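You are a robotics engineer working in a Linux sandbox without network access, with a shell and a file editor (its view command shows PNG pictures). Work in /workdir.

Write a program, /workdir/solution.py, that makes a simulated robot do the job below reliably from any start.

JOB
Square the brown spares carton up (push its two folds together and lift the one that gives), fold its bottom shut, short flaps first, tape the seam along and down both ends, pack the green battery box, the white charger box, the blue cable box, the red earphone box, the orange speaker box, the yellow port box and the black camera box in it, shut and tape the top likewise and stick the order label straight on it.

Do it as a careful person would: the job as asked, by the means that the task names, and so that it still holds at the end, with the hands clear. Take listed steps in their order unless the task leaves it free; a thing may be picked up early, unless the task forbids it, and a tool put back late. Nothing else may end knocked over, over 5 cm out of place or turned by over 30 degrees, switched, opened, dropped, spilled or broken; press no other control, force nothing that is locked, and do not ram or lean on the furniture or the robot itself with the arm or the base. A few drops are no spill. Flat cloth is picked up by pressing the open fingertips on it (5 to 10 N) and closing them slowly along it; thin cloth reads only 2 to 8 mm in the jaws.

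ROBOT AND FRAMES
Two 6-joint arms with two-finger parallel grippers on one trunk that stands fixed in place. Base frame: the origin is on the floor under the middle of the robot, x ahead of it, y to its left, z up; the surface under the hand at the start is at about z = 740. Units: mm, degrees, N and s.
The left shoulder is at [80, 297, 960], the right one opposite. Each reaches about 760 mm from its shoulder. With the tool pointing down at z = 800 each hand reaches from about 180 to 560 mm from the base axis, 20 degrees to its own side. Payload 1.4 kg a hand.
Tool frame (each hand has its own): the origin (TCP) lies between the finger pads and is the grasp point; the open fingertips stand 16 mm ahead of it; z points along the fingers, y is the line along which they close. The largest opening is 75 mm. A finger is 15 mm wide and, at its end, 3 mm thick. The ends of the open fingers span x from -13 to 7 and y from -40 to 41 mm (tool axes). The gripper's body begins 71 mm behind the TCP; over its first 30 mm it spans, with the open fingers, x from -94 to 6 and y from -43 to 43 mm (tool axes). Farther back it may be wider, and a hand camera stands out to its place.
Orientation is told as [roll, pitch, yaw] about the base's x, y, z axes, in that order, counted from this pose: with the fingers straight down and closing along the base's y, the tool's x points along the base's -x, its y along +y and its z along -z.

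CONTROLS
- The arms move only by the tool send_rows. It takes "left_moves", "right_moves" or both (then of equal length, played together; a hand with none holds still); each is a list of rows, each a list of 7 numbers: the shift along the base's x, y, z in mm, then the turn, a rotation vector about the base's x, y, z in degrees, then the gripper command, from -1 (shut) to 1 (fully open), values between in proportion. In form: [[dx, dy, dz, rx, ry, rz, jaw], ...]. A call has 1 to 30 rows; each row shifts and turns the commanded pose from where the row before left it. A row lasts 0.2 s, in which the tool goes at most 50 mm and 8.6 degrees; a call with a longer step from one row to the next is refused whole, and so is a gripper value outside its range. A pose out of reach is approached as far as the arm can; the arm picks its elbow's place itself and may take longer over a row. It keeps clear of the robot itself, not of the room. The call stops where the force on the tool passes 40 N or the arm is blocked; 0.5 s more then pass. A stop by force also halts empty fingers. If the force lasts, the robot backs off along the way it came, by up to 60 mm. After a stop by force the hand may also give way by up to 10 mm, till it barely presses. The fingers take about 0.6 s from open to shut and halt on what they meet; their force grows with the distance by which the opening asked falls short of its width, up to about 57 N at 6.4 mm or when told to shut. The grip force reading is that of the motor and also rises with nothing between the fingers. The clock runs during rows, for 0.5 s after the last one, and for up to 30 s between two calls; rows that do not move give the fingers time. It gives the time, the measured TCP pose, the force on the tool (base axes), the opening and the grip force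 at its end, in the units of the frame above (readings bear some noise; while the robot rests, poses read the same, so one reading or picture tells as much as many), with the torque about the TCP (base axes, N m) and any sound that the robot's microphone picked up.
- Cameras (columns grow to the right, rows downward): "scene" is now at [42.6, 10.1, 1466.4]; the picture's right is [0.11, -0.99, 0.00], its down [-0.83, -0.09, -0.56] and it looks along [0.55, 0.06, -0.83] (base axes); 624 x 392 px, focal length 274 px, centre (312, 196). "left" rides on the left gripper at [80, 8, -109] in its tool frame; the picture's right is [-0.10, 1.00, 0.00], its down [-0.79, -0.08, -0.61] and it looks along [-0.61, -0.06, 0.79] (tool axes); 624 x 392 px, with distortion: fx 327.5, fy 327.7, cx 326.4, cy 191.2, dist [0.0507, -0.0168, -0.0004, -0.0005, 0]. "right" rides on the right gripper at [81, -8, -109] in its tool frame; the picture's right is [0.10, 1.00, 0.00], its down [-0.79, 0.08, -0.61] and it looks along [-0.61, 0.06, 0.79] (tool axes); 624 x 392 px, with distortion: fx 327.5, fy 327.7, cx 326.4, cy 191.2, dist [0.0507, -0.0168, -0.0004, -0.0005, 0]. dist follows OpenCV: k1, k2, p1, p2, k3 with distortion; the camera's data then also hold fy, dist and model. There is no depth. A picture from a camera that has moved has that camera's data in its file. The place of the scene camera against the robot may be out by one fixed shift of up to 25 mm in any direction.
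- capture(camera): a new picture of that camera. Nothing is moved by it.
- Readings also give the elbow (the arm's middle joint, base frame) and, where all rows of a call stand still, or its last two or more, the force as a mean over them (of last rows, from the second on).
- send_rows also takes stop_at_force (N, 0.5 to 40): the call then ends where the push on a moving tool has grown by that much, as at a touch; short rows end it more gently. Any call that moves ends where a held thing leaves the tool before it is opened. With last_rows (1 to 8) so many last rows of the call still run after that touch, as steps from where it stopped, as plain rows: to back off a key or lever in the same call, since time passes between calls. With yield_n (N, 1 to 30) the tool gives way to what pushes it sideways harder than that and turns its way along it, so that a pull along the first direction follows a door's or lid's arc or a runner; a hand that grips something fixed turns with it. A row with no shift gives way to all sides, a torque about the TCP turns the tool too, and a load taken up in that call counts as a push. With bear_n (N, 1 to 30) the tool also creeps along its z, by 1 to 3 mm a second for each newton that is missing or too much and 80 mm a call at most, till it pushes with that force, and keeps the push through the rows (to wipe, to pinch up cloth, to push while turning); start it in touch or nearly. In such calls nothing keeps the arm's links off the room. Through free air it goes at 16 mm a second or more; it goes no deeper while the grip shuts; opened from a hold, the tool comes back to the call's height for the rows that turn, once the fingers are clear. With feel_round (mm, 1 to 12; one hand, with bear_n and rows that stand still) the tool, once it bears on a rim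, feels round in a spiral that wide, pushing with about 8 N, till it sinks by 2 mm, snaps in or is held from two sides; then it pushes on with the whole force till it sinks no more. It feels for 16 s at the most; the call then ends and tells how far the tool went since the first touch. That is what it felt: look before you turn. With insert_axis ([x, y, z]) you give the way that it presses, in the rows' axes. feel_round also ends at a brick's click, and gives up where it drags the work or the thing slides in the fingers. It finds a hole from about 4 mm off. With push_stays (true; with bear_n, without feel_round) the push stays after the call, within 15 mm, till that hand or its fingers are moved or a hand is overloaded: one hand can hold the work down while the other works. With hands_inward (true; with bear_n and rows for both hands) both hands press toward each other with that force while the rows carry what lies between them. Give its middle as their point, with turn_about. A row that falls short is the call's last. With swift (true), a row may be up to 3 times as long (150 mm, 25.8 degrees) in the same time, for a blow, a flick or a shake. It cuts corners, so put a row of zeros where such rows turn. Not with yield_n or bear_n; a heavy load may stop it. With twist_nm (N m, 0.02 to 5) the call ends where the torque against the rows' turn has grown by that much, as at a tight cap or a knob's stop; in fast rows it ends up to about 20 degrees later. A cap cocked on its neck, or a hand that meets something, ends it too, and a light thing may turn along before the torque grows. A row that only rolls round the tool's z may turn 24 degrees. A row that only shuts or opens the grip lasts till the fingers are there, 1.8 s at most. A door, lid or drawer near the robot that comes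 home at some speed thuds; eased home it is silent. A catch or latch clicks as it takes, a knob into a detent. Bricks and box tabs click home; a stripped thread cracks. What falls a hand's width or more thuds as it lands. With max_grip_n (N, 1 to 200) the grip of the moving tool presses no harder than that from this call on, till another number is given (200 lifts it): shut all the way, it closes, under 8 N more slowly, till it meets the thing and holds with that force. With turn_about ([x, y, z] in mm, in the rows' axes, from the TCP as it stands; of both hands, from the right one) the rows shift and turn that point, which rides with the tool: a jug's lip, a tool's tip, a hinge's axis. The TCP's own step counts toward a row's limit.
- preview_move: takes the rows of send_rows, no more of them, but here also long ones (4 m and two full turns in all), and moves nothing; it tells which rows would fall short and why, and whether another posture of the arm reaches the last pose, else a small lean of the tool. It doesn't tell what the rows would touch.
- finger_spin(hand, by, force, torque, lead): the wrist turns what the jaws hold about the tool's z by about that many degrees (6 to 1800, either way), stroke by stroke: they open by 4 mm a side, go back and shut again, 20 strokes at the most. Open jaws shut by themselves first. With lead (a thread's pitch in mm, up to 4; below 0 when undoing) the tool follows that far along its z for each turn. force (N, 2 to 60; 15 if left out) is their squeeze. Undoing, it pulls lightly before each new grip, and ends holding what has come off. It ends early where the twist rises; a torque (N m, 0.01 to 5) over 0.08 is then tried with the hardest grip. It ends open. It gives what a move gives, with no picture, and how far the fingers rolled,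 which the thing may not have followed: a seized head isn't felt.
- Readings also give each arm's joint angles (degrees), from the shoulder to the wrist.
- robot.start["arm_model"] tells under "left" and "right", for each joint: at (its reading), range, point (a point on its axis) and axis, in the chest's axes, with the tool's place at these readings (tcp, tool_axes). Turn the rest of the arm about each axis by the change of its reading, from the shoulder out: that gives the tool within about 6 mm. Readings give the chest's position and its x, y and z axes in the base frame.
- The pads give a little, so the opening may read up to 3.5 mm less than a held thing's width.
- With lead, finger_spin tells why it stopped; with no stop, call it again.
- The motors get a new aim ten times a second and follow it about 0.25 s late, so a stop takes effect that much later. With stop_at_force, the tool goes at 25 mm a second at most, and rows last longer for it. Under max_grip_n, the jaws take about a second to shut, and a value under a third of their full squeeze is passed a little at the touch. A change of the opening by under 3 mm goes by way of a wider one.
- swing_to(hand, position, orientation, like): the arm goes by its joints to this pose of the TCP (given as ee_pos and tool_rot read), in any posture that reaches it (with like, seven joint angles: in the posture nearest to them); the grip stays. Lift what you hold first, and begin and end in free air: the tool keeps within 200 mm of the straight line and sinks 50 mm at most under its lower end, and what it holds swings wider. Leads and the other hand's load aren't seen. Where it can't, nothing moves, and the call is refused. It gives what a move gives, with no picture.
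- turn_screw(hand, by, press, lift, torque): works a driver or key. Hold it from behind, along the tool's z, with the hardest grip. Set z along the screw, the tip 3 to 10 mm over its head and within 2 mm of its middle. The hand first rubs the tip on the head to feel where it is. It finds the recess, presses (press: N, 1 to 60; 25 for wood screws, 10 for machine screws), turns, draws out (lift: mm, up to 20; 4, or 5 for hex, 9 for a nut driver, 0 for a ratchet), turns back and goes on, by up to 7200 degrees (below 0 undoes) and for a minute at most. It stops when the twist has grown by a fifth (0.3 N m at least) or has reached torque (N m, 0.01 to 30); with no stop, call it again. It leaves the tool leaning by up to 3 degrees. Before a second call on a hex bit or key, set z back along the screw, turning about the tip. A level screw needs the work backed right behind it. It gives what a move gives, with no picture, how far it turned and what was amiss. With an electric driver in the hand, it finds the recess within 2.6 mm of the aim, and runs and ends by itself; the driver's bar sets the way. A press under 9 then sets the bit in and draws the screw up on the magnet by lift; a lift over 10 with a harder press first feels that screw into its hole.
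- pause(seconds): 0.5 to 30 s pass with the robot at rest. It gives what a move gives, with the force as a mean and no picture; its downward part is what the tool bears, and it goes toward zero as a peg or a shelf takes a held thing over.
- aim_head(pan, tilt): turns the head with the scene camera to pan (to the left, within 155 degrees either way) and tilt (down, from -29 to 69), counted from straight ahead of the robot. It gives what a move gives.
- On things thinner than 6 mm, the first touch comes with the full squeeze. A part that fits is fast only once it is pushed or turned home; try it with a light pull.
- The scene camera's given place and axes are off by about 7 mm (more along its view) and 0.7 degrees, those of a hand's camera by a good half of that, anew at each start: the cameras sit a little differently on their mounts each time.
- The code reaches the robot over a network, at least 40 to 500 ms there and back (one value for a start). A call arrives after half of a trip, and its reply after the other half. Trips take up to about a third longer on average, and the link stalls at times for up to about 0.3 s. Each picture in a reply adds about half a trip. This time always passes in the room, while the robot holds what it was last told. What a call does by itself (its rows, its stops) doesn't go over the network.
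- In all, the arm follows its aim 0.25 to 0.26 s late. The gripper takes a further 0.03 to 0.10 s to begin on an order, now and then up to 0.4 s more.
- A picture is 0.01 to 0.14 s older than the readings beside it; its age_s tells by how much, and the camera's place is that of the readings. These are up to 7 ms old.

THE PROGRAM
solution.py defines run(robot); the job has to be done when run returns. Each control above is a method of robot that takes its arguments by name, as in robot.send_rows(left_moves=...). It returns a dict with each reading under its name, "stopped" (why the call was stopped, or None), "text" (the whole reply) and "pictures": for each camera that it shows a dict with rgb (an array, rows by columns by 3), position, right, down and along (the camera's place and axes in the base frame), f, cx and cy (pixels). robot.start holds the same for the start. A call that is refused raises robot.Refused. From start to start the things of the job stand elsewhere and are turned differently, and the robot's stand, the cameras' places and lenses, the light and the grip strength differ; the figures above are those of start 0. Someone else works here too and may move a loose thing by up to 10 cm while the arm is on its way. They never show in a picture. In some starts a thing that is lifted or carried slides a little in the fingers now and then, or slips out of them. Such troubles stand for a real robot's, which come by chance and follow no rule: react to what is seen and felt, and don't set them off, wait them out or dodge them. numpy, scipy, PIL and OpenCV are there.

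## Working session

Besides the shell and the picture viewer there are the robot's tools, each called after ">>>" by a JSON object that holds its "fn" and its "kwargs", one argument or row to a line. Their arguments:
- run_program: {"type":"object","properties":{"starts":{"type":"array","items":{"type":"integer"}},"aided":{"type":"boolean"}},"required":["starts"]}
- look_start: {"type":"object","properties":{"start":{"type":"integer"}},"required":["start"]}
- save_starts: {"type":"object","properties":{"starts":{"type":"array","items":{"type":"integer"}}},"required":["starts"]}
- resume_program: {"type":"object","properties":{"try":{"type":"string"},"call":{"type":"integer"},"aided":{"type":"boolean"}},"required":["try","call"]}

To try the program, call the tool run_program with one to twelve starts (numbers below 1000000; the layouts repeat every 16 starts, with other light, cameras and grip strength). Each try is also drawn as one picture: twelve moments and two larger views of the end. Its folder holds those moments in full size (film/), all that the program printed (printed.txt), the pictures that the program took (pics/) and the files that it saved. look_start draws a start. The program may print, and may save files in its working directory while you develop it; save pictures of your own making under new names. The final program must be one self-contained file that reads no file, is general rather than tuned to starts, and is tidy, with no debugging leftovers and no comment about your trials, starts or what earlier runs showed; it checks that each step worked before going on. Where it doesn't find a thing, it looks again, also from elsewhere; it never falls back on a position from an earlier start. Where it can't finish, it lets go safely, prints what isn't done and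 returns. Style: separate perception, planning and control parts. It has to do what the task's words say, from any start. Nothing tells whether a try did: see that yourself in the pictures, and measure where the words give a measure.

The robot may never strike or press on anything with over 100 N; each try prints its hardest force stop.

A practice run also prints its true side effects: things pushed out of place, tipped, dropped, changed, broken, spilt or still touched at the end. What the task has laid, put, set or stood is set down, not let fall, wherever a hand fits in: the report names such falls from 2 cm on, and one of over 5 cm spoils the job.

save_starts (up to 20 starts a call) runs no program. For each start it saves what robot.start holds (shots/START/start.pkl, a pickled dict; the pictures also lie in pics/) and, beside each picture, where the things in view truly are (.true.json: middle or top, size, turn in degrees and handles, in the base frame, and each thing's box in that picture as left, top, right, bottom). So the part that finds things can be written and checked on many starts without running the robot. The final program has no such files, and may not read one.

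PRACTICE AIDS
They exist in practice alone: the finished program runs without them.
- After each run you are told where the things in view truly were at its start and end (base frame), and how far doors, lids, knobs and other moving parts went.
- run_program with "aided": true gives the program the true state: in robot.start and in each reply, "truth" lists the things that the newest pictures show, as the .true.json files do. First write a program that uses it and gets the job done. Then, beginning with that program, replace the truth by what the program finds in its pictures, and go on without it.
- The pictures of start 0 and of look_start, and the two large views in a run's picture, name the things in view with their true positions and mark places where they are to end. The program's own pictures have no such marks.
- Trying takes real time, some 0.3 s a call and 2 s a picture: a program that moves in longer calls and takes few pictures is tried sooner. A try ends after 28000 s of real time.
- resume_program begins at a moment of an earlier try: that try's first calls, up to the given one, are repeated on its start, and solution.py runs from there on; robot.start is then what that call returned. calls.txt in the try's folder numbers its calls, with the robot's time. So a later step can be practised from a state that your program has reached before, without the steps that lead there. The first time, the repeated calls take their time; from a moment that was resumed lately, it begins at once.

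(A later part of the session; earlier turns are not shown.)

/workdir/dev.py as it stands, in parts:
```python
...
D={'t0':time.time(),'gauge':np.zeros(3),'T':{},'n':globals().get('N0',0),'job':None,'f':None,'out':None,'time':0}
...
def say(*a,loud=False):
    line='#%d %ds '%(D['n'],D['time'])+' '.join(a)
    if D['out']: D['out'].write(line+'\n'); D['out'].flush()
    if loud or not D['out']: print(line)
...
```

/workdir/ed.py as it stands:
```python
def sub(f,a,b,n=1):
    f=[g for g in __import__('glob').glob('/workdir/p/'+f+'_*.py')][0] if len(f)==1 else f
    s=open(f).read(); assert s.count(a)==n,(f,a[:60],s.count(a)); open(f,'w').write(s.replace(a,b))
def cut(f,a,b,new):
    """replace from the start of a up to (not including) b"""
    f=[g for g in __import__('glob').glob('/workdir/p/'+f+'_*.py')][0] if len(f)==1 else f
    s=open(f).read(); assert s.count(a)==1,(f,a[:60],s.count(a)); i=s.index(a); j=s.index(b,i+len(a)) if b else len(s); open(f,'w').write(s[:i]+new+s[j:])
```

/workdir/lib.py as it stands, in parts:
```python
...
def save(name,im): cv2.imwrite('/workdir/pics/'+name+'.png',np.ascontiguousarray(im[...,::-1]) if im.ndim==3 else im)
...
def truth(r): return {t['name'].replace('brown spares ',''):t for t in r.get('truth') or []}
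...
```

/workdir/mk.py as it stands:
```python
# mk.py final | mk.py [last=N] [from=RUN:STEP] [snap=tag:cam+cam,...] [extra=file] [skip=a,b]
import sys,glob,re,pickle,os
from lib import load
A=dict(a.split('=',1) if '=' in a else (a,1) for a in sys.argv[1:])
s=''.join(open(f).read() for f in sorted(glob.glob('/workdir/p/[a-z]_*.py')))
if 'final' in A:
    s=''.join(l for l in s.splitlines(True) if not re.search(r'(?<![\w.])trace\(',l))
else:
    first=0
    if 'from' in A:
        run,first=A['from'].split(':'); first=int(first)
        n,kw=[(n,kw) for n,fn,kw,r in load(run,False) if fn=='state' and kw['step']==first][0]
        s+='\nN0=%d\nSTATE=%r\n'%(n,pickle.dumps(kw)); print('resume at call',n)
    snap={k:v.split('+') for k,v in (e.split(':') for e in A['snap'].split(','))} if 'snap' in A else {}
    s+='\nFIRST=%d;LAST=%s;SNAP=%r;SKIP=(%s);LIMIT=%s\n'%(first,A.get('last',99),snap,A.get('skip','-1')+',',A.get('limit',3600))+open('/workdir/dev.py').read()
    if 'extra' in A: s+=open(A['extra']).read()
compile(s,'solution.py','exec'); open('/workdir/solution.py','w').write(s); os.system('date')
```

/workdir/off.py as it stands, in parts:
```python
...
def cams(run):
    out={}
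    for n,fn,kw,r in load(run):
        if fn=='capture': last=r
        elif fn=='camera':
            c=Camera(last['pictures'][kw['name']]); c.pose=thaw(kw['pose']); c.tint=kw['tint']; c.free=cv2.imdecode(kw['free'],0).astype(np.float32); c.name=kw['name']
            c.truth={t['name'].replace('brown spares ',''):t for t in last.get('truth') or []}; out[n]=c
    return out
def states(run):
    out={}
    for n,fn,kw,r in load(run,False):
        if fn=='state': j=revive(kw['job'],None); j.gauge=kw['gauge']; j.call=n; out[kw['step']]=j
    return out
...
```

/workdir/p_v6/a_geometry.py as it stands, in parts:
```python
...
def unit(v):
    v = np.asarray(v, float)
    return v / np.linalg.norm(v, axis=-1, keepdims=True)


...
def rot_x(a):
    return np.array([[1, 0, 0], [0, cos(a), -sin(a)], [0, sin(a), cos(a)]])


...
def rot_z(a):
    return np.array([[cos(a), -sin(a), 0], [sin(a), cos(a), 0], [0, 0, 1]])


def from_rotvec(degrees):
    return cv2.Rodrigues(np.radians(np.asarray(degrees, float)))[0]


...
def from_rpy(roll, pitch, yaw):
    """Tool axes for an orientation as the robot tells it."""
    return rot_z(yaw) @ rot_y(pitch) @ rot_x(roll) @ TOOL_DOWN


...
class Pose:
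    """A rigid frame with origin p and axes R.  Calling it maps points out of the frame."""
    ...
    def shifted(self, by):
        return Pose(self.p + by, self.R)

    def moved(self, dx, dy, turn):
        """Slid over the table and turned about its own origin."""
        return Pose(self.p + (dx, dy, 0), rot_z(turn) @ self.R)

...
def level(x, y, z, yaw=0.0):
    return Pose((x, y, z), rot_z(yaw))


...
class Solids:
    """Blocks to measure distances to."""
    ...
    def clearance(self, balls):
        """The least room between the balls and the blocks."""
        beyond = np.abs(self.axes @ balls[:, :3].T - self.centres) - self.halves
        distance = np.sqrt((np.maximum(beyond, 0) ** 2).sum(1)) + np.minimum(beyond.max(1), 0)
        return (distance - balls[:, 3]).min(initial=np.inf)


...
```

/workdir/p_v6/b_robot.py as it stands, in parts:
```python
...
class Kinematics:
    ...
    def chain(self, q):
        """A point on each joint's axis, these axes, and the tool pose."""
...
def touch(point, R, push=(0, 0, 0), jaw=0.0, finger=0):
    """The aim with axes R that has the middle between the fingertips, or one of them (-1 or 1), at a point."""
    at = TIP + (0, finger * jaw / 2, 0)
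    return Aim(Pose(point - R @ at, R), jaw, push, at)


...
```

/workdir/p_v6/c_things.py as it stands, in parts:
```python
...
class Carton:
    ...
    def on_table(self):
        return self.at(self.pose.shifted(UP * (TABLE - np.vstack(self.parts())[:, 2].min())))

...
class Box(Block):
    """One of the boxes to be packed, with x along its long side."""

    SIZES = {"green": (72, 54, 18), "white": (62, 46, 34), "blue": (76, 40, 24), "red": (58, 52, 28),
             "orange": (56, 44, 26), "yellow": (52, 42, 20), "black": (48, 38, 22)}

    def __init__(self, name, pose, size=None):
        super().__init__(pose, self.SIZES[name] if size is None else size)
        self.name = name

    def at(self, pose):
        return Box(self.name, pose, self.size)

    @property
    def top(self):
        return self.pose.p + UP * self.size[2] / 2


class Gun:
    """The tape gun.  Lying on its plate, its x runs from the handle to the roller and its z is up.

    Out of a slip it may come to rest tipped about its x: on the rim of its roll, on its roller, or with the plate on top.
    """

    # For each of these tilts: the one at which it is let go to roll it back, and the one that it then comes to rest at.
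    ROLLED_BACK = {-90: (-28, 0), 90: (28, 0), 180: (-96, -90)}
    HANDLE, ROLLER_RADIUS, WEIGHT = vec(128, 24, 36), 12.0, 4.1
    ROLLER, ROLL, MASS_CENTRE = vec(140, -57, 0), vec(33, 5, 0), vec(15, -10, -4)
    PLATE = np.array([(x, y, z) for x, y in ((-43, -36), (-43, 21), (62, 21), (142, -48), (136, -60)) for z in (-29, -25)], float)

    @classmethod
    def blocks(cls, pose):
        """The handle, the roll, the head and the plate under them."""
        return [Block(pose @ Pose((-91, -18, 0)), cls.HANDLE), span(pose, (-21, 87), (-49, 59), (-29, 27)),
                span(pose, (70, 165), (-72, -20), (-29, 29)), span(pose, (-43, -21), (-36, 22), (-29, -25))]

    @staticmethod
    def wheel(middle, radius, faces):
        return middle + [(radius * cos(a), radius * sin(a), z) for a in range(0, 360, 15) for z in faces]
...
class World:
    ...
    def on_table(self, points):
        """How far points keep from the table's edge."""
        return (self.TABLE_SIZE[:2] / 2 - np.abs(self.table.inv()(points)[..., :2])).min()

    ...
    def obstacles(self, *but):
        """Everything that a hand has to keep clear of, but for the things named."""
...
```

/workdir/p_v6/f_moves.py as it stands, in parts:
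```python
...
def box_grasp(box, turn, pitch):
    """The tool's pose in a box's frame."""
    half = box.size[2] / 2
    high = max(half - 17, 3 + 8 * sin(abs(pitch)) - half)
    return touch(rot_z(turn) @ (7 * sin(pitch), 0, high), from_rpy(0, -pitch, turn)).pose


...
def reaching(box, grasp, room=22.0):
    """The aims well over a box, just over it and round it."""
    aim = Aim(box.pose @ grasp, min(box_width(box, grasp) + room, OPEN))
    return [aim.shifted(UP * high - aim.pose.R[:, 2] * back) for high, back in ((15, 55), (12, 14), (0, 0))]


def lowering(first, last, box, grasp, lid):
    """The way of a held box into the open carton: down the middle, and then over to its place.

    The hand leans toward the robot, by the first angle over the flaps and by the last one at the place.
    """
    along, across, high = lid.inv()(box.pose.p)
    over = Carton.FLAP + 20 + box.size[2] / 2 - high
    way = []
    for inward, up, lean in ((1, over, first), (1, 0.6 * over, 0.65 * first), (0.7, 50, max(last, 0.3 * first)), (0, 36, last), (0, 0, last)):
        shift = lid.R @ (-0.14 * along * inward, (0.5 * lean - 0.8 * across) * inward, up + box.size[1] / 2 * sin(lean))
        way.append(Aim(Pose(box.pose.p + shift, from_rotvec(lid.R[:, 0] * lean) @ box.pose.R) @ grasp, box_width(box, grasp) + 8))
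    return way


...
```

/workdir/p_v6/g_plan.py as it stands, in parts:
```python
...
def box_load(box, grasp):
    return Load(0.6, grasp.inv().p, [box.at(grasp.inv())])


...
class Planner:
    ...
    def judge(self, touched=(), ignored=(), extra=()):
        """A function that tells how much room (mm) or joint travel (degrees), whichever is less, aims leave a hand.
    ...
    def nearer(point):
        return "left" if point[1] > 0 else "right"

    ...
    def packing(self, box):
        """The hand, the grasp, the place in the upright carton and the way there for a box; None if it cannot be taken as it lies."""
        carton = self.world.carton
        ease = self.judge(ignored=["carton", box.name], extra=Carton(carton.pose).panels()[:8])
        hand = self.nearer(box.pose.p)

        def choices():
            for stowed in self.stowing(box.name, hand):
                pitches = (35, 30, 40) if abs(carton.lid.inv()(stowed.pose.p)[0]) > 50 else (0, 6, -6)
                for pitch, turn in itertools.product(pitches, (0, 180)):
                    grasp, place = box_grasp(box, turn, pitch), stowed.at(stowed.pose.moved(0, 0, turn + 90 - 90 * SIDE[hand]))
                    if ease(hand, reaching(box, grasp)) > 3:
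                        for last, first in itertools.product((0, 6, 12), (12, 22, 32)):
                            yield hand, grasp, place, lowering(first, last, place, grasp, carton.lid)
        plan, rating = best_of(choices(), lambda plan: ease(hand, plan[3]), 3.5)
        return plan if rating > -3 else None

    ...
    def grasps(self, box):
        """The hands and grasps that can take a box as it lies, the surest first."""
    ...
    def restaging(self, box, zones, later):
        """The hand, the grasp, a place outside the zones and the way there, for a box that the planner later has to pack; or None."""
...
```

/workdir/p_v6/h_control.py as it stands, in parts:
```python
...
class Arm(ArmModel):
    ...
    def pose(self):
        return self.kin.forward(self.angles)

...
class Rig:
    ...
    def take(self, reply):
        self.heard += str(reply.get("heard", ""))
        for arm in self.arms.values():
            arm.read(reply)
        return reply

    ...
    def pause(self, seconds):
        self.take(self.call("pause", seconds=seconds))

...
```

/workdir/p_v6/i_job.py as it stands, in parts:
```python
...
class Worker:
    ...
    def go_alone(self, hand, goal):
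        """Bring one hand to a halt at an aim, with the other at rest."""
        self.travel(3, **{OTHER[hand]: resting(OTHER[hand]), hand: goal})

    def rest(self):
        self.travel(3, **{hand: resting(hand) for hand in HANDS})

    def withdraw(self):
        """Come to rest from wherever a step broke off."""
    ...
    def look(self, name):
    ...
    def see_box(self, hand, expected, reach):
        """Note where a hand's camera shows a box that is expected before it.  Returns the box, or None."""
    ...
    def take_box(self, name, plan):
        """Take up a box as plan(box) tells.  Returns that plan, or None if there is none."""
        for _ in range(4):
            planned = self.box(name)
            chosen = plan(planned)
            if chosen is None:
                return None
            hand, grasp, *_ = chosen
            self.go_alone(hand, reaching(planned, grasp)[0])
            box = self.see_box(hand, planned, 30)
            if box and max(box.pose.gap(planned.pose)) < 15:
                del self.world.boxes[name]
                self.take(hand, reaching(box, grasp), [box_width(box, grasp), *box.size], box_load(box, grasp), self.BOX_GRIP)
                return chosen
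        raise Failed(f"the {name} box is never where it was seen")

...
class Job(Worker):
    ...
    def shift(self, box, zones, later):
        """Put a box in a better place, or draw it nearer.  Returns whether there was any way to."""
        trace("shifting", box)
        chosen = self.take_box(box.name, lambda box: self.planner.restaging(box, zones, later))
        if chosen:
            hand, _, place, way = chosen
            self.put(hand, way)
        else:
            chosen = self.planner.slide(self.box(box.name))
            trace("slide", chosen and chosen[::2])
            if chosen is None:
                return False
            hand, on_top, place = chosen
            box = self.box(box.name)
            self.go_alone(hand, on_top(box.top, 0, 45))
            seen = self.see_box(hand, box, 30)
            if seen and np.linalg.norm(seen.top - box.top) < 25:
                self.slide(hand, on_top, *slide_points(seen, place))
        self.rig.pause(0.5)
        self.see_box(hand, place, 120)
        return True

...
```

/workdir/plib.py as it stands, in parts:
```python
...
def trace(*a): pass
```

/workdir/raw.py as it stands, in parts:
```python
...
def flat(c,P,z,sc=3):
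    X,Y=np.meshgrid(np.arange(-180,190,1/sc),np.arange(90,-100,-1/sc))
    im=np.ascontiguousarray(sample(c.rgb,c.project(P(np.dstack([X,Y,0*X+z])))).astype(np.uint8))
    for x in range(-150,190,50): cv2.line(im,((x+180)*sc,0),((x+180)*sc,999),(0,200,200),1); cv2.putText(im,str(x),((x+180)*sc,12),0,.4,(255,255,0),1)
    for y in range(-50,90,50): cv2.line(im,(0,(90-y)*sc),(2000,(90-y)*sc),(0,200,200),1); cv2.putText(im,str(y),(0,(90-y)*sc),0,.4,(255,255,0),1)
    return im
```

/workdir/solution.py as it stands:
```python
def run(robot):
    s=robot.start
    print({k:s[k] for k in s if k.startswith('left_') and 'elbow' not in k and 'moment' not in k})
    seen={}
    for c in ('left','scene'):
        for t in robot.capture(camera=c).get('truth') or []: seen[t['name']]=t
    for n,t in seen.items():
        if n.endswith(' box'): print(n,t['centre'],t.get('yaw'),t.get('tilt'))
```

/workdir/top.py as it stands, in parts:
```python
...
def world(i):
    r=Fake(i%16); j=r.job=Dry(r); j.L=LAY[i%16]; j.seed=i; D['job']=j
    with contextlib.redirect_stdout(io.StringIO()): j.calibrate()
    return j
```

>>> {"fn": "resume_program", "kwargs": {
  "try": "090_start279",
  "call": 364,
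  "aided": true
}}

```text
start 279: the program ran to its end; ended at 814 s after 2 calls; force stops 0; side effects: pk charger is still touched; picture: runs/092_start279/film.png
truly, at the start (base frame, mm): brown spares carton middle [523.0, -87.0, 742.0], turned -100.0 degrees; green battery box middle [547.0, 227.0, 749.0], turned 51.0 degrees; brown spares carton inside top [479.0, -79.0, 828.0], turned -100.0 degrees; white charger box middle [379.0, 130.0, 757.0], turned 167.0 degrees; blue cable box middle [722.0, -102.0, 752.0], turned 53.0 degrees; red earphone box middle [421.0, 231.0, 754.0], turned -140.0 degrees; orange speaker box middle [678.0, 191.0, 753.0], turned 149.0 degrees; yellow port box middle [480.0, -414.0, 750.0], turned -116.0 degrees; black camera box middle [743.0, 35.0, 751.0], turned 151.0 degrees; brown spares carton back bottom flap middle [400.0, -237.0, 752.0], turned to 0.0 degrees (shut 90.0, open 0.0); brown spares carton back wall middle [492.0, -254.0, 752.0], turned to 178.0 degrees (shut 90.0, open 0.0); brown spares carton front bottom flap middle [431.0, -70.0, 742.0], turned to 0.0 degrees (shut 90.0, open 0.0); brown spares carton left bottom flap middle [441.0, -36.0, 749.0], turned to 0.0 degrees (shut 90.0, open 0.0); brown spares carton left wall middle [529.0, -52.0, 749.0], turned to 2.0 degrees (shut 90.0, open 0.0); brown spares carton back top flap middle [585.0, -271.0, 752.0], turned to 0.0 degrees (shut 90.0, open 0.0); brown spares carton front top flap middle [615.0, -103.0, 742.0], turned to 0.0 degrees (shut 90.0, open 0.0)
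truly, at the end (base frame, mm): brown spares carton middle [534.0, -12.0, 792.0], turned -91.0 degrees; green battery box middle [474.0, -92.0, 756.0], turned -2.0 degrees; brown spares carton inside top [447.0, -10.0, 748.0], turned -91.0 degrees; white charger box middle [425.0, -26.0, 798.0], turned 2.0 degrees; blue cable box middle [419.0, 26.0, 768.0], turned -99.0 degrees; red earphone box middle [485.0, -16.0, 757.0], turned -179.0 degrees; orange speaker box middle [678.0, 191.0, 753.0], turned 149.0 degrees; yellow port box middle [479.0, 50.0, 757.0], turned 0.0 degrees; order label middle [779.0, -458.0, 815.0], turned -147.0 degrees; brown spares carton back wall middle [360.0, -14.0, 792.0], turned to 91.7 degrees (shut 90.0, open 0.0); brown spares carton back bottom flap middle [403.0, -15.0, 742.0], turned to 90.0 degrees (shut 90.0, open 0.0); brown spares carton right bottom flap middle [444.0, -92.0, 745.0], turned to 89.7 degrees (shut 90.0, open 0.0); brown spares carton front bottom flap middle [490.0, -11.0, 742.0], turned to 90.0 degrees (shut 90.0, open 0.0); brown spares carton back top flap middle [359.0, -14.0, 886.0], turned to -1.0 degrees (shut 90.0, open 0.0); brown spares carton right wall middle [445.0, -135.0, 792.0], turned to 88.3 degrees (shut 90.0, open 0.0); brown spares carton left bottom flap middle [449.0, 66.0, 745.0], turned to 89.7 degrees (shut 90.0, open 0.0)
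truly, parts that move: brown spares carton back bottom flap turns from 90 (shut) to 0 (open) degrees: 0 at the start, 0 to 90.3 on the way, 90 at the end; brown spares carton back wall turns from 90 (shut) to 0 (open) degrees: 178 at the start, 45 to 178 on the way, 91.7 at the end; brown spares carton front bottom flap turns from 90 (shut) to 0 (open) degrees: 0 at the start, -0.3 to 90.3 on the way, 90 at the end; brown spares carton left bottom flap turns from 90 (shut) to 0 (open) degrees: 0 at the start, 0 to 144.3 on the way, 89.7 at the end; brown spares carton left wall turns from 90 (shut) to 0 (open) degrees: 2 at the start, 2 to 135 on the way, 88.3 at the end; brown spares carton back top flap turns from 90 (shut) to 0 (open) degrees: 0 at the start, -1.4 to 0.9 on the way, -1 at the end; brown spares carton front top flap turns from 90 (shut) to 0 (open) degrees: 0 at the start, 0 to 3.9 on the way, 1 at the end; brown spares carton left top flap turns from 90 (shut) to 0 (open) degrees: 0 at the start, 0 to 1.5 on the way, 1.5 at the end
{'left_ee_pos': [429.4, -23.8, 812.1], 'left_tool_rot': [-0.3, -8.4, -91.3], 'left_wrist_force': [1.9, -4.3, 15.1], 'left_gripper_width': 45.7, 'left_gripper_force': 28.0, 'left_joint angles': [42.8, 59.6, 0.0, 52.6, 62.4, 83.5, -48.2]}
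green battery box [474.0, -92.0, 756.0] -2.0 0
white charger box [425.0, -26.0, 798.0] 2.0 8
blue cable box [419.0, 26.0, 768.0] -99.0 91
red earphone box [485.0, -16.0, 757.0] -179.0 0
orange speaker box [678.0, 191.0, 753.0] 149.0 0
yellow port box [479.0, 50.0, 757.0] 0.0 0
black camera box [481.0, 285.0, 751.0] 143.0 0
```

```bash
cd /workdir && cp final_v3.py solution.py; python3 - <<'E'
from PIL import Image, ImageDraw
import glob,os
d='runs/090_start279/pics/'
names=['302_right','308_right','311_right','316_right','318_right','332_right','334_right','339_scene','353_scene']
o=Image.new('RGB',(3*520,3*327))
for i,n in enumerate(names):
    im=Image.open(d+n+'.png').convert('RGB')
    if 'scene' in n: im=im.crop((230,80,542,276))
    im=im.resize((520,327),Image.LANCZOS)
    ImageDraw.Draw(im).text((3,3),n,fill=(255,255,0))
    o.paste(im,(520*(i%3),327*(i//3)))
o.save('pics/o.png')
d='runs/090_start279/'
caps=[l.split() for l in open(d+'calls.txt') if 'capture' in l]
pics=sorted(os.path.basename(f)[:-4] for f in glob.glob(d+'pics/*.png'))[3:]
for c,p in zip(caps,pics):
    if 290<int(p[:3])<354: print(c[0],c[1],p)
E
```

```text
259 583.4 293_scene
268 605.4 302_right
273 617.4 308_right
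276 627.2 311_right
281 638.6 316_right
283 642.8 318_right
296 667.0 332_right
298 669.5 334_right
303 679.1 339_scene
312 702.8 348_right
317 711.5 353_scene
```

View /workdir/pics/o.png

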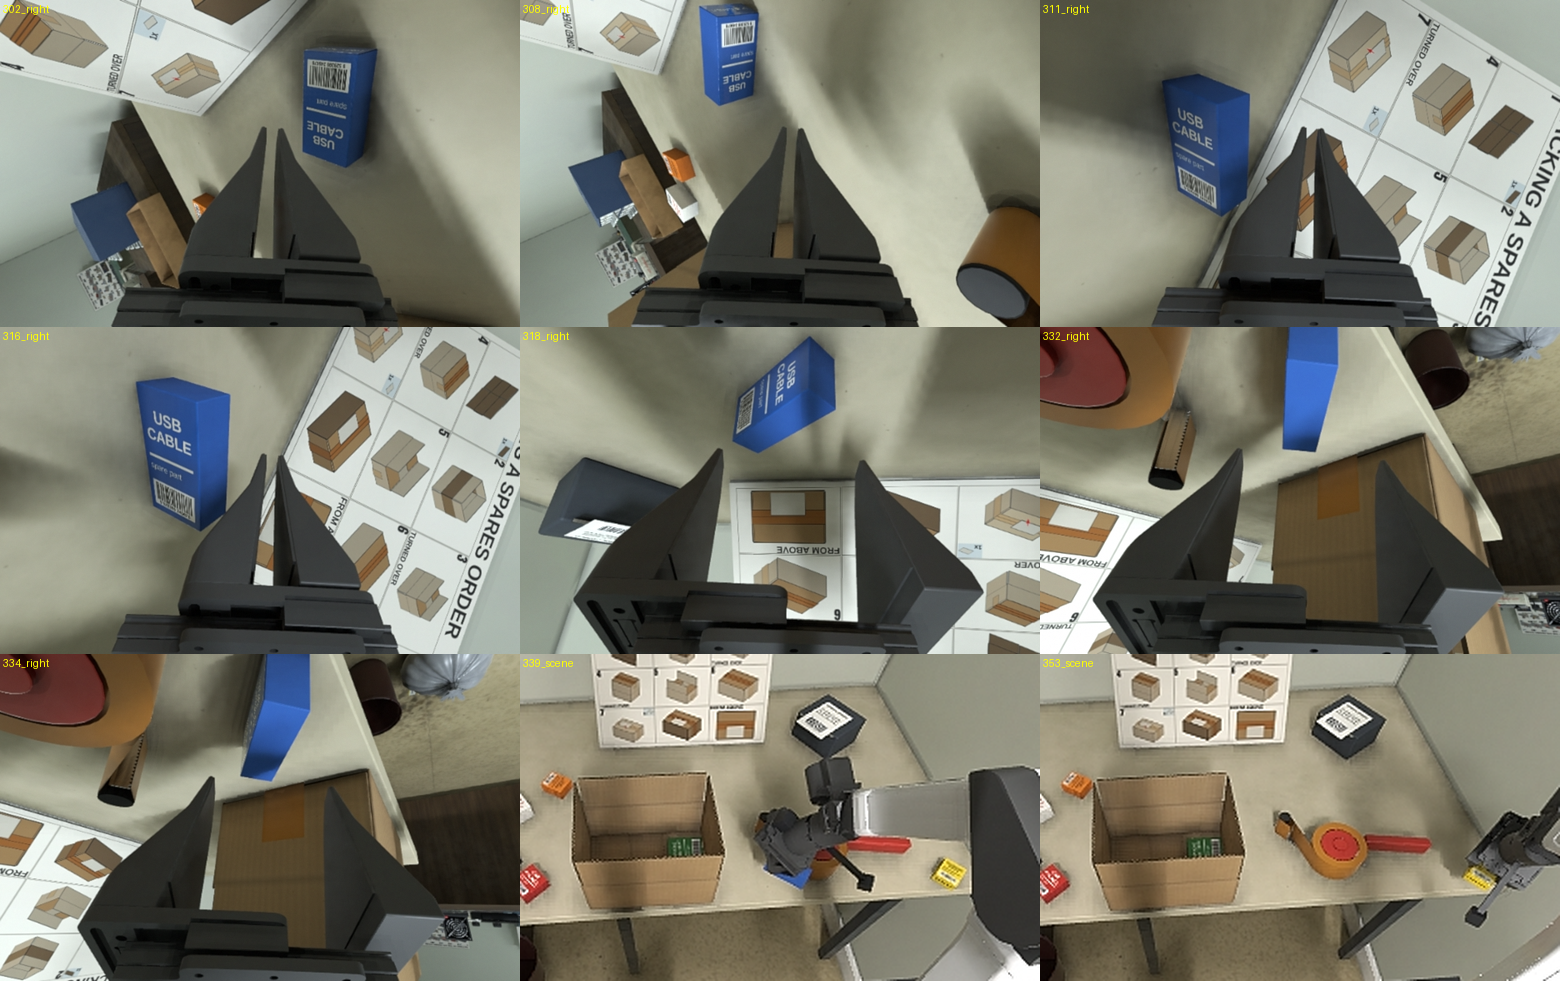

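```bash
cd /workdir
grep -n "def leaning_gun" -A16 p/f_moves.py; grep -n "def gun_rolling" -A22 p/g_plan.py; grep -n "def free_places" -A34 p/g_plan.py; sed -n 178,183p p/e_find.py; grep -n "^def search" -A32 p/d_see.py; grep -n "^def like_box" -A14 p/d_see.py; grep -n "^def best_of" -A12 p/*.py | cut -d- -f3-; cat off.py | head -40; cat x1.py
```

```text
140:def leaning_gun(frame, tilt, grasp):
141-    """The way down that stands the gun on edge over a frame, and the way out from under its handle."""
142-    down = reaching_gun(frame @ Gun.settled(tilt, (0,)), grasp, 36)
143-    balls = carried(down[-1].pose, hand_balls(down[-1].jaw))
144-    low = down[-1].shifted(-UP * np.clip((balls[:, 2] - balls[:, 3]).min() - TABLE - 9, 0, 24))
145-    out = -frame.R[:, 1] * np.sign(frame.R[:, 1] @ low.pose.R[:, 2])
146-    return down, [low.shifted(out * far + UP * high) for far, high in ((15, 0), (70, 0), (80, 80))]
147-
148-
149-def taping(grasp, lid, along, high, lean, push_along=0.0, push_up=0.0, aside=0.0):
150-    """The gun upright over the seam, leaning toward the robot, with its roller's axle at a place in the lid's frame.
151-
152-    On the upright carton it goes no lower than to where the bottom's tape ends.
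153-    """
154-    R = lid.R @ axes_along((0, -1, 0), (sin(lean), 0, -cos(lean)))
155-    gun = Pose(lid((along, aside, max(high, TABLE + 60 - lid.p[2]))) - R @ Gun.ROLLER, R)
156-    return Aim(gun @ grasp, 0.0, lid.R @ (push_along, 0, push_up), grasp.inv()(Gun.ROLLER))
317:    def gun_rolling(self):
318-        """The grasp on the tipped gun, and the level frame over which there is room to roll it back and to take it again."""
319-        gun, ease = self.world.gun, self.judge(ignored=["gun"])
320-        lean, then = Gun.ROLLED_BACK[Gun.tilt(gun)]
321-        others = Solids(self.world.obstacles("gun", "table"))
322-        grasps = [grasp for grasp in handle_grasps(Gun.tilt(gun)) if ease("right", reaching_gun(gun, grasp)) > 0]
323-
324-        def rated(frame):
325-            after = frame @ Gun.settled(then)
326-            room = min(self.world.on_table(np.vstack(Gun.parts(after))), others.clearance(np.vstack([b.balls for b in Gun.blocks(after)]))) - 8
327-            if room < 0:
328-                return None, room
329-            grasp, rating = best_of(grasps, lambda grasp: ease("right", sum(leaning_gun(frame, lean, grasp), [])), 6.0)
330-            if rating < 0:
331-                return None, rating
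332-            _, again = best_of(handle_grasps(then), lambda grasp: ease("right", reaching_gun(after, grasp)), 24.0)
333-            return (grasp, frame), min(room, 4 * rating, again)
334-
335-        frames = [level(x, y, 0, yaw) for x in range(300, 631, 30) for y in range(-500, -169, 30) for yaw in range(-180, 180, 15)]
336-        frames.sort(key=lambda frame: np.linalg.norm(frame.p[:2] - (480, -350)) + abs(wrap(frame.yaw - gun.yaw)) / 2)
337-        choice, rating = best_of(map(rated, frames), lambda plan: plan[1], 24.0)[0]
338-        trace("rolling", len(grasps), rating, choice)
339-        if rating < 0:
487:    def free_places(self, box, hand, grasp, zones):
488-        """A box at places on the table that leave room round it, the handiest first."""
489-        x, y = World.TABLE_SIZE[:2] / 2 - 30
490-        spots = self.world.table(grid((-x, x), (-y, y), box.size[2] / 2, 44).reshape(-1, 3))
491-        away = np.linalg.norm((spots - self.arms[hand].kin.base)[:, :2], axis=1)
492-        things = Solids(self.world.obstacles("table", *Box.SIZES) + zones
493-                        + [Block(other.pose, other.size + 28) for other in self.world.boxes.values() if other.name != box.name])
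494-        rated = []
495-        for spot, far in zip(spots[away < 640], away[away < 640]):
496-            room = things.clearance(np.array([(*spot, box.size[1] / 2)]))
497-            if room > 10:
498-                rated.append((abs(far - 400) - 4 * min(room, 50), tuple(spot)))
499-        for (_, spot), turn in itertools.product(sorted(rated), (0, -35, 35, -70, 70)):
500-            place = box.at(level(*spot, self.heading(hand, vec(*spot)) + turn - atan2(-grasp.R[0, 1], grasp.R[1, 1])))
501-            if things.clearance(place.balls) > 10:
502-                yield place
503-
504-    def slide(self, box):
505-        """The hand, its move and the place to which a box that cannot be taken is drawn: if it may be, one where it can.  Or None."""
506-        slides = itertools.islice(self.slides(box), 12)
507-        return best_of(slides, lambda slide: any(self.grasps(slide[-1])), 1)[0]
508-
509-    def slides(self, box):
510-        ease, things = self.judge(ignored=[box.name]), Solids(self.world.obstacles("table", box.name))
511-        nearer, least = self.nearer(box.pose.p + (0, 50, 0)), min(things.clearance(box.balls) - 1, 20)
512-        pulls = sorted(itertools.product(range(30, 151, 20), range(-105, 106, 15)), key=lambda pull: -pull[0] * (0.3 + cos(pull[1])))
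513-        for hand in (nearer, OTHER[nearer]):
514-            heading = self.heading(hand, box.pose.p)
515-            postures = [from_rpy(0, -pitch, heading + turn) @ rot_z(spin)
516-                        for turn in (0, -25, 25, -50, 50) for pitch in (25, 35, 45, 52, 58, 65, 15) for spin in (90, -90)]
517-            postures = [R for R in postures if ease(hand, [sliding(R, box.top, 0, high) for high in (0, 45)]) > 0]
518-            for far, turn in pulls if postures else ():
519-                way = [box.at(box.pose.shifted(rot_z(heading + turn) @ (-far * share, 0, 0))) for share in np.linspace(0, 1, 6)]
520-                if min(things.clearance(stage.balls) for stage in way) > least and self.world.on_table(way[-1].corners) > 10:
521-                    points = np.linspace(*slide_points(box, way[-1]), 3)
        trace("boxes", (score, box))
        if score > 0.5:
            found[name] = box
    return found


148:def search(camera, likeness, model, pose, reach, turns, step):
149-    """Slide and turn a model until its outline best covers what looks like it.
150-
151-    model(pose) gives convex parts.  Returns the score (1 at best) and the pose.
152-    """
153-    height = pose.p[2]
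154-    outlines = [[camera.cast(part, height)[:, :2] - pose.p[:2] for part in model(pose.moved(0, 0, turn))] for turn in turns]
155-    rim = 4
156-    half = int(max(np.abs(part).max() for parts in outlines for part in parts) / step) + rim + 1
157-    slide = int(reach / step)
158-    line = np.arange(-half - slide, half + slide + 1) * step
159-    pixels = camera.project(pose.p + np.dstack([*np.meshgrid(line, line), np.zeros((len(line),) * 2)]))
160-    evidence = sample((2 * likeness - 1) * camera.free, pixels)
161-    best = (-np.inf, pose)
162-    for turn, parts in zip(turns, outlines):
163-        inside = np.zeros((2 * half + 1,) * 2, np.uint8)
164-        for part in parts:
165-            cv2.fillConvexPoly(inside, cv2.convexHull(np.int32((part / step + half) * 16)), 1, shift=4)
166-        around = cv2.dilate(inside, cv2.getStructuringElement(cv2.MORPH_ELLIPSE, (2 * rim + 1,) * 2)) - inside
167-        template = 0.7 * inside / inside.sum() - 0.3 * around / around.sum()
168-        _, score, _, at = cv2.minMaxLoc(cv2.matchTemplate(evidence, template.astype(np.float32), cv2.TM_CCORR))
169-        if score > best[0]:
170-            best = (score, pose.moved((at[0] - slide) * step, (at[1] - slide) * step, turn))
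171-    return best
172-
173-
174-class Outline:
175-    """Points along a model's outline in one picture, each paired with the nearest matching border there."""
176-
177-    def __init__(self, camera, likeness, parts, reach):
178-        self.camera = camera
179-        corners = np.vstack(parts)
180-        ends, share = self.rim_points(camera, parts)
141:def like_box(camera, box):
142-    """With its print and its bar code filled in."""
143-    like = {"white": like_white, "orange": like_orange, "black": like_black}.get(box.name) or partial(like_hue, hue=HUES[box.name])
144-    steepness = abs(unit(camera.pose.p - box.pose.p)[2])
145-    return filled(camera, like(camera) * camera.free, 28 * steepness)
146-
147-
148-def search(camera, likeness, model, pose, reach, turns, step):
149-    """Slide and turn a model until its outline best covers what looks like it.
150-
151-    model(pose) gives convex parts.  Returns the score (1 at best) and the pose.
152-    """
153-    height = pose.p[2]
154-    outlines = [[camera.cast(part, height)[:, :2] - pose.p[:2] for part in model(pose.moved(0, 0, turn))] for turn in turns]
155-    rim = 4
p/g_plan.py:22:def best_of(choices, rate, enough=9.0):
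    """The first choice that rates high enough, or else the best one; and its rating."""
    best = (None, -np.inf)
    for choice in choices:
        rating = rate(choice)
        if rating > best[1]:
            best = (choice, rating)
        if rating >= enough:
            break
    return best


class Planner:
# offline access to logged runs: cams(run) -> {call: Camera(.name,.truth)}, states(run) -> {step:(call,job)}
from plib import *
import plib
FIRST=0;LAST=99;SNAP={};SKIP=();LIMIT=1e9
_s=open('/workdir/dev.py').read().replace('def trace(','def trace_dev(').replace('Worker.look=look','')
exec(_s,plib.__dict__)
from plib import *
def cams(run):
    out={}
    for n,fn,kw,r in load(run):
        if fn=='capture': last=r
        elif fn=='camera':
            c=Camera(last['pictures'][kw['name']]); c.pose=thaw(kw['pose']); c.tint=kw['tint']; c.free=cv2.imdecode(kw['free'],0).astype(np.float32); c.name=kw['name']
            c.truth={t['name'].replace('brown spares ',''):t for t in last.get('truth') or []}; out[n]=c
    return out
def states(run):
    out={}
    for n,fn,kw,r in load(run,False):
        if fn=='state': j=revive(kw['job'],None); j.gauge=kw['gauge']; j.call=n; out[kw['step']]=j
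    return out
def wall(cam,lid,end,sc=3):
    Y,Z=np.meshgrid(np.arange(-95,95,1/sc)*end,np.arange(10,-115,-1/sc))
    im=sample(cam.rgb,cam.project(lid(np.dstack([np.full_like(Y,end*123.5),Y,Z])))); im=np.ascontiguousarray((255*(im/255)**.7).astype(np.uint8))
    for z in range(0,-105,-10): r=(10-z)*sc; cv2.line(im,(60*sc,r),(65*sc,r),(0,255,255),1); cv2.putText(im,str(-z),(50*sc,r+4),0,.4,(0,0,255),1)
    cv2.line(im,(95*sc,0),(95*sc,20),(0,255,255),1)
    return im
def lidview(cam,lid,sc=2):
    X,Y=np.meshgrid(np.arange(-140,140,1/sc),np.arange(95,-95,-1/sc))
    im=sample(cam.rgb,cam.project(lid(np.dstack([X,Y,0*X])))); return np.ascontiguousarray((255*(im/255)**.7).astype(np.uint8))
def upset(job,tilt,lean,then):
    job.seek_gun()
    if Gun.tilt(job.world.gun)!=tilt: say('upset: not at',str(tilt),loud=True); return
    keep=Gun.ROLLED_BACK; Gun.ROLLED_BACK={tilt:(lean,then)}
    try: grasp,frame=job.planner.gun_rolling()
    finally: Gun.ROLLED_BACK=keep
    job.take_gun(grasp); job.put('right',*leaning_gun(frame,lean,grasp)); job.world.gun=frame@Gun.settled(then)
def after(job):
    for seq in ([(0,-84,-90)],[(0,-84,-90),(-90,-152,180)],[(0,84,90)]):
        for s in seq: job.attempt(partial(upset,job,*s))
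        say('UPSET',str(seq[-1][-1]),loud=True)
        job.attempt(partial(job.move_gun,job.gun_parking)); say('RIGHTED',loud=True)
    job.attempt(job.tape); say('TAPED',loud=True)
import warnings; warnings.simplefilter('ignore')
def after(job):
    job.TRIES=3
    for seq in ([(0,-84,-90),(-90,-152,180)],[(0,84,90)]):
        try:
            for s in seq: job.attempt(partial(upset,job,*s))
        except Failed: pass
        say('UPSET',str(seq[-1][-1]),loud=True)
        job.attempt(partial(job.move_gun,job.gun_parking)); say('RIGHTED',loud=True)
    job.attempt(job.tape); say('TAPED',loud=True)
```

```bash
cd /workdir && grep -n "^def fit" -A28 p/d_see.py; grep -n "    def moved\|    def shifted\|    def about\|^def rot_\|^def from_r" -A2 p/a_geometry.py | grep -v '^--' | cut -c1-170; grep -n "def on_table" -A5 p/c_things.py | tail -7
cat > bx.py <<'E'
# scores of the three attitudes on stored close looks
import sys,re,glob,pickle
from off import *
import plib
plib.trace=lambda *a:None
NAMES={n[:3]:n for n in Box.SIZES}
def samples(d):
    run=d.split('/')[-1]
    C=cams(run); S=states(run)
    for l in open(d+'/trace.txt',errors='ignore'):
        m=re.match(r'#(\d+) \d+s box \((\S+) (\w\w\w)(-?\d+),(-?\d+)',l)
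        if not m or int(m[1]) not in C: continue
        n=int(m[1]); c=C[n]; name=NAMES[m[3]]
        js=[j for j in S.values() if j.call<=n]
        t=[t for k,t in c.truth.items() if k.startswith(name) and k.endswith(' box')]
        if not t or not js: continue
        j=max(js,key=lambda j:j.call); t=t[0]
        yield dict(run=run,n=n,cam=c,world=j.world,name=name,t=t,gauge=j.gauge,score=float(m[2]))
if __name__=='__main__':
    out=[s for pat in sys.argv[2:] for d in sorted(glob.glob(f'runs/{pat}*')) for s in samples(d)]
    print(len(out),[(s['run'],s['n'],s['name'],s['t']['tilt']) for s in out if s['t'].get('tilt',0)>10])
E
grep -n "^def load" -A12 plib.py; OMP_NUM_THREADS=1 timeout 500 python3 bx.py x 055 070 079 091
```

```text
260:def fit(cameras, likeness, model, spread, reaches=(8, 4, 3, 2)):
261-    """Fit the values x of model(x), a list of convex parts, to pictures.
262-
263-    Returns x and the share of the visible outline that lies on a border of the wanted colour.
264-    """
265-    spread = np.array(spread, float)
266-    x = np.zeros(len(spread))
267-    maps = [likeness(camera) for camera in cameras]
268-    for reach in reaches:
269-        outlines = [Outline(camera, seen, model(x), reach) for camera, seen in zip(cameras, maps)]
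270-
271-        def misses(values):
272-            corners = np.vstack(model(values))
273-            return np.concatenate([outline.misses(corners) for outline in outlines])
274-
275-        x = refine(misses, x, spread, max(reach / 4, 0.6))
276-    return x, (np.abs(misses(x)) < 1.5).sum() / max(sum(outline.shown for outline in outlines), 10)
277-
278-
61:def rot_x(a):
62-    return np.array([[1, 0, 0], [0, cos(a), -sin(a)], [0, sin(a), cos(a)]])
63-
65:def rot_y(a):
66-    return np.array([[cos(a), 0, sin(a)], [0, 1, 0], [-sin(a), 0, cos(a)]])
67-
69:def rot_z(a):
70-    return np.array([[cos(a), -sin(a), 0], [sin(a), cos(a), 0], [0, 0, 1]])
71-
73:def from_rotvec(degrees):
74-    return cv2.Rodrigues(np.radians(np.asarray(degrees, float)))[0]
75-
81:def from_rpy(roll, pitch, yaw):
82-    """Tool axes for an orientation as the robot tells it."""
83-    return rot_z(yaw) @ rot_y(pitch) @ rot_x(roll) @ TOOL_DOWN
113:    def shifted(self, by):
114-        return Pose(self.p + by, self.R)
115-
116:    def moved(self, dx, dy, turn):
117-        """Slid over the table and turned about its own origin."""
118-        return Pose(self.p + (dx, dy, 0), rot_z(turn) @ self.R)
--
202:    def on_table(self, points):
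203-        """How far points keep from the table's edge."""
204-        return (self.TABLE_SIZE[:2] / 2 - np.abs(self.table.inv()(points)[..., :2])).min()
205-
206-    @staticmethod
207-    def leaflet(board, high=300, deep=4):Traceback (most recent call last):
  File "/workdir/bx.py", line 20, in <module>
    out=[s for pat in sys.argv[2:] for d in sorted(glob.glob(f'runs/{pat}*')) for s in samples(d)]
                                                                                       ~~~~~~~^^^
  File "/workdir/bx.py", line 9, in samples
    C=cams(run); S=states(run)
  File "/workdir/off.py", line 10, in cams
    for n,fn,kw,r in load(run):
                     ~~~~^^^^^
  File "/workdir/lib.py", line 8, in load
    with open(rundir(k)+'/log.pkl','rb') as f:
              ~~~~~~^^^
  File "/workdir/lib.py", line 5, in rundir
    return sorted(glob.glob(f'/workdir/runs/{int(k[0]):03d}_'+('start'+k[1] if len(k)>1 else '*')))[0]
           ~~~~~~~~~~~~~~~~~~~~~~~~~~~~~~~~~~~~~~~~~~~~~~~~~~~~~~~~~~~~~~~~~~~~~~~~~~~~~~~~~~~~~~~~^^^
IndexError: list index out of range
```

```bash
cd /workdir && sed -n 3,4p lib.py; cat > e1.py <<'E'
from ed import *
sub('c','''    """One of the boxes to be packed, with x along its long side."""
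''','''    """One of the boxes to be packed, with z up and x along the longer one of its level sides."""
''')
sub('c','''        return self.pose.p + UP * self.size[2] / 2

''','''        return self.pose.p + UP * self.size[2] / 2

    @property
    def tipped(self):
        return self.size[2] > self.size[1]

    def attitudes(self):
        """The box in its place: lying flat, standing on its side, and standing on its end."""
        long, wide, thick = self.SIZES[self.name]
        return [Box(self.name, self.pose.shifted(UP * (size[2] - self.size[2]) / 2), size)
                for size in ((long, wide, thick), (long, thick, wide), (wide, thick, long))]

    def leaning(self, angle):
        """The box as it is rolled about one of the edges along x that it stands on."""
        edge = self.size * (0, -np.sign(angle), -1) / 2
        return self.at(self.pose @ Pose(edge, rot_x(angle)) @ Pose(-edge))

    def fallen(self, angle):
        """The tipped box once it has come to lie flat from leaning by an angle."""
        on_end = self.size[2] > self.size[0]
        return Box(self.name, level(*self.leaning(90 * np.sign(angle)).pose.p, self.pose.yaw + 90 * on_end))

''')
sub('f','''def lowering(first,''','''def laying_flat(box, grasp, lean):
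    """The aims that set a tipped box down leaning past its balance.  It sinks flat as the fingers are drawn out along it."""
    down = reaching(box.leaning(lean), grasp, 12)[-1]
    back = unit(down.pose.R[:, 2] * (1, 1, 0.5))
    return [down.shifted(UP * high - back * far) for high, far in ((45, 50), (4, 34), (0, 0))]


def lowering(first,''')
sub('g','''        hand = self.nearer(box.pose.p)

        def choices():
            for stowed''','''        hand = self.nearer(box.pose.p)
        if box.tipped:
            return None

        def choices():
            for stowed''')
sub('g','''    def free_places(self,''','''    def righting(self, box, zones):
        """The hand, the grasp, the place where a tipped box comes to lie flat, and the way that lays it so; or None."""
        ease, things = self.judge(ignored=[box.name]), Solids(self.world.obstacles("table", box.name) + zones)
        across = (found for found in self.grasps(box) if abs(found[1].R[1, 1]) > 0.99)
        for hand, grasp in itertools.islice(across, 6):
            places = itertools.chain([box], itertools.islice(self.free_places(box, hand, grasp, zones), 200))
            for place, lean in itertools.product(places, (48, -48)):
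                flat, way = place.fallen(lean), laying_flat(place, grasp, lean)
                room = min(things.clearance(flat.balls), self.world.on_table(flat.corners))
                if room > 15 and ease(hand, way) > 4 and any(self.grasps(flat)):
                    return hand, grasp, flat, way
        return None

    def free_places(self,''')
sub('i','''        """Put a box in a better place, or draw it nearer.  Returns whether there was any way to."""
        trace("shifting", box)
        chosen = self.take_box(box.name, lambda box: self.planner.restaging(box, zones, later))
''','''        """Lay a tipped box flat, put a box in a better place, or draw it nearer.  Returns whether there was any way to."""
        def plan(box):
            return box.tipped and self.planner.righting(box, zones) or self.planner.restaging(box, zones, later)
        trace("shifting", box)
        chosen = self.take_box(box.name, plan)
''')
sub('i','''if box and max(box.pose.gap(planned.pose)) < 15:''','''if box and box.size[2] == planned.size[2] and max(box.pose.gap(planned.pose)) < 15:''')
E
PYTHONPATH=. python3 e1.py
cat > x5.py <<'E'
def truly(job,name):
    job.rest(); job.look('scene')
    t=[t for k,t in D['T'].items() if k.startswith(name) and k.endswith(' box')]
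    if not t: return None
    t=t[0]; flat=Box(name,level(*(np.array(t['centre'])+D['gauge'])[:2],TABLE+Box.SIZES[name][2]/2))
    say('truly',name,str(t['centre']),str(t['yaw']),str(t['tilt']))
    return min(flat.attitudes(),key=lambda b:abs(b.pose.p[2]-t['centre'][2]))
def tip(job,name,turns):
    P=job.planner
    def plan(box):
        ease=P.judge(ignored=[name]); hand=P.nearer(box.pose.p)
        for pitch,turn in itertools.product((55,48,62,-35,-42,-28),turns):
            grasp=touch(vec(0,0,0),from_rpy(0,-pitch,turn)).pose if box.size[2]>30 else box_grasp(box,turn,pitch)
            if ease(hand,reaching(box,grasp))<3: continue
            ax=rot_z(turn)@(0,1,0); Rq=from_rotvec(ax*90*np.sign(pitch)); size=np.abs(Rq@box.size).round()
            for x,y,yaw in itertools.product(range(330,560,30),range(-150,400,30) if hand=='left' else range(-400,150,30),range(-180,180,30)):
                base=level(x,y,TABLE+size[2]/2,yaw)
                st=Box(name,base if size[0]>size[1] else base.moved(0,0,90),(max(size[:2]),min(size[:2]),size[2]))
                if job.world.on_table(st.corners)<35 or Solids(job.world.obstacles('table',name)).clearance(st.balls)<30: continue
                way=reaching(box.at(base@Pose((0,0,0),Rq)),grasp,20)
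                if ease(hand,way)>4: return hand,grasp,st,way
    box=job.box(name); ch=plan(box)
    if not ch: say('cannot tip',name,loud=True); return
    hand,grasp,st,way=ch
    job.go_alone(hand,reaching(box,grasp)[0])
    if not box.tipped: box=job.see_box(hand,box,60)
    del job.world.boxes[name]
    job.take(hand,reaching(box,grasp),list(box.size),box_load(box,grasp),job.BOX_GRIP); job.put(hand,way)
    got=truly(job,name)
    if got is None or got.size[2]!=st.size[2]: say('not tipped',name,loud=True); job.world.boxes.pop(name,None); return
    st=st.at(Pose(got.pose.p,st.pose.R)); job.world.boxes[name]=st
    flat=st.attitudes()[0]
    for h,g in list(itertools.islice(P.grasps(flat),9))[::2]:
        job.go_alone(h,reaching(flat,g)[0].shifted(UP*(10 if st.size[2]>60 else 0))); job.look(h); trace('box',(1.0,st))
    return True
def right(job,name):
    box=job.world.boxes[name]; ch=job.planner.righting(box,[])
    if not ch: say('cannot right',name,loud=True); return
    hand,grasp,flat,way=ch
    job.go_alone(hand,reaching(box,grasp)[0]); job.look(hand); trace('box',(1.0,box)); del job.world.boxes[name]
    job.take(hand,reaching(box,grasp),list(box.size),box_load(box,grasp),job.BOX_GRIP); job.put(hand,way)
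    job.rig.pause(0.5); trace('want',flat); job.see_box(hand,flat,120); truly(job,name)
def both(job,name,*seq):
    try:
        ok=False
        for turns in seq:
            if not tip(job,name,turns): break
            ok=True
        if ok and name in job.world.boxes: right(job,name)
    except Exception as e:
        trace('failed',e); job.withdraw()
def after(job):
    W,L=(0,180),(90,270)
    k=int(abs(job.world.boxes['green'].pose.p[0]))//20%2
    for name,seq in (('blue',[W,W]),('white',[L] if k else [W]),('red',[W] if k else [L]),('black',[L] if k else [W]),('orange',[W] if k else [L]),('green',[W,W]),('yellow',[L] if k else [W])):
        both(job,name,*seq)
E
python3 mk.py last=1 extra=x5.py limit=900
```

```text
def rundir(k):
    k=str(k).split('_')
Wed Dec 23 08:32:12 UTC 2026
```

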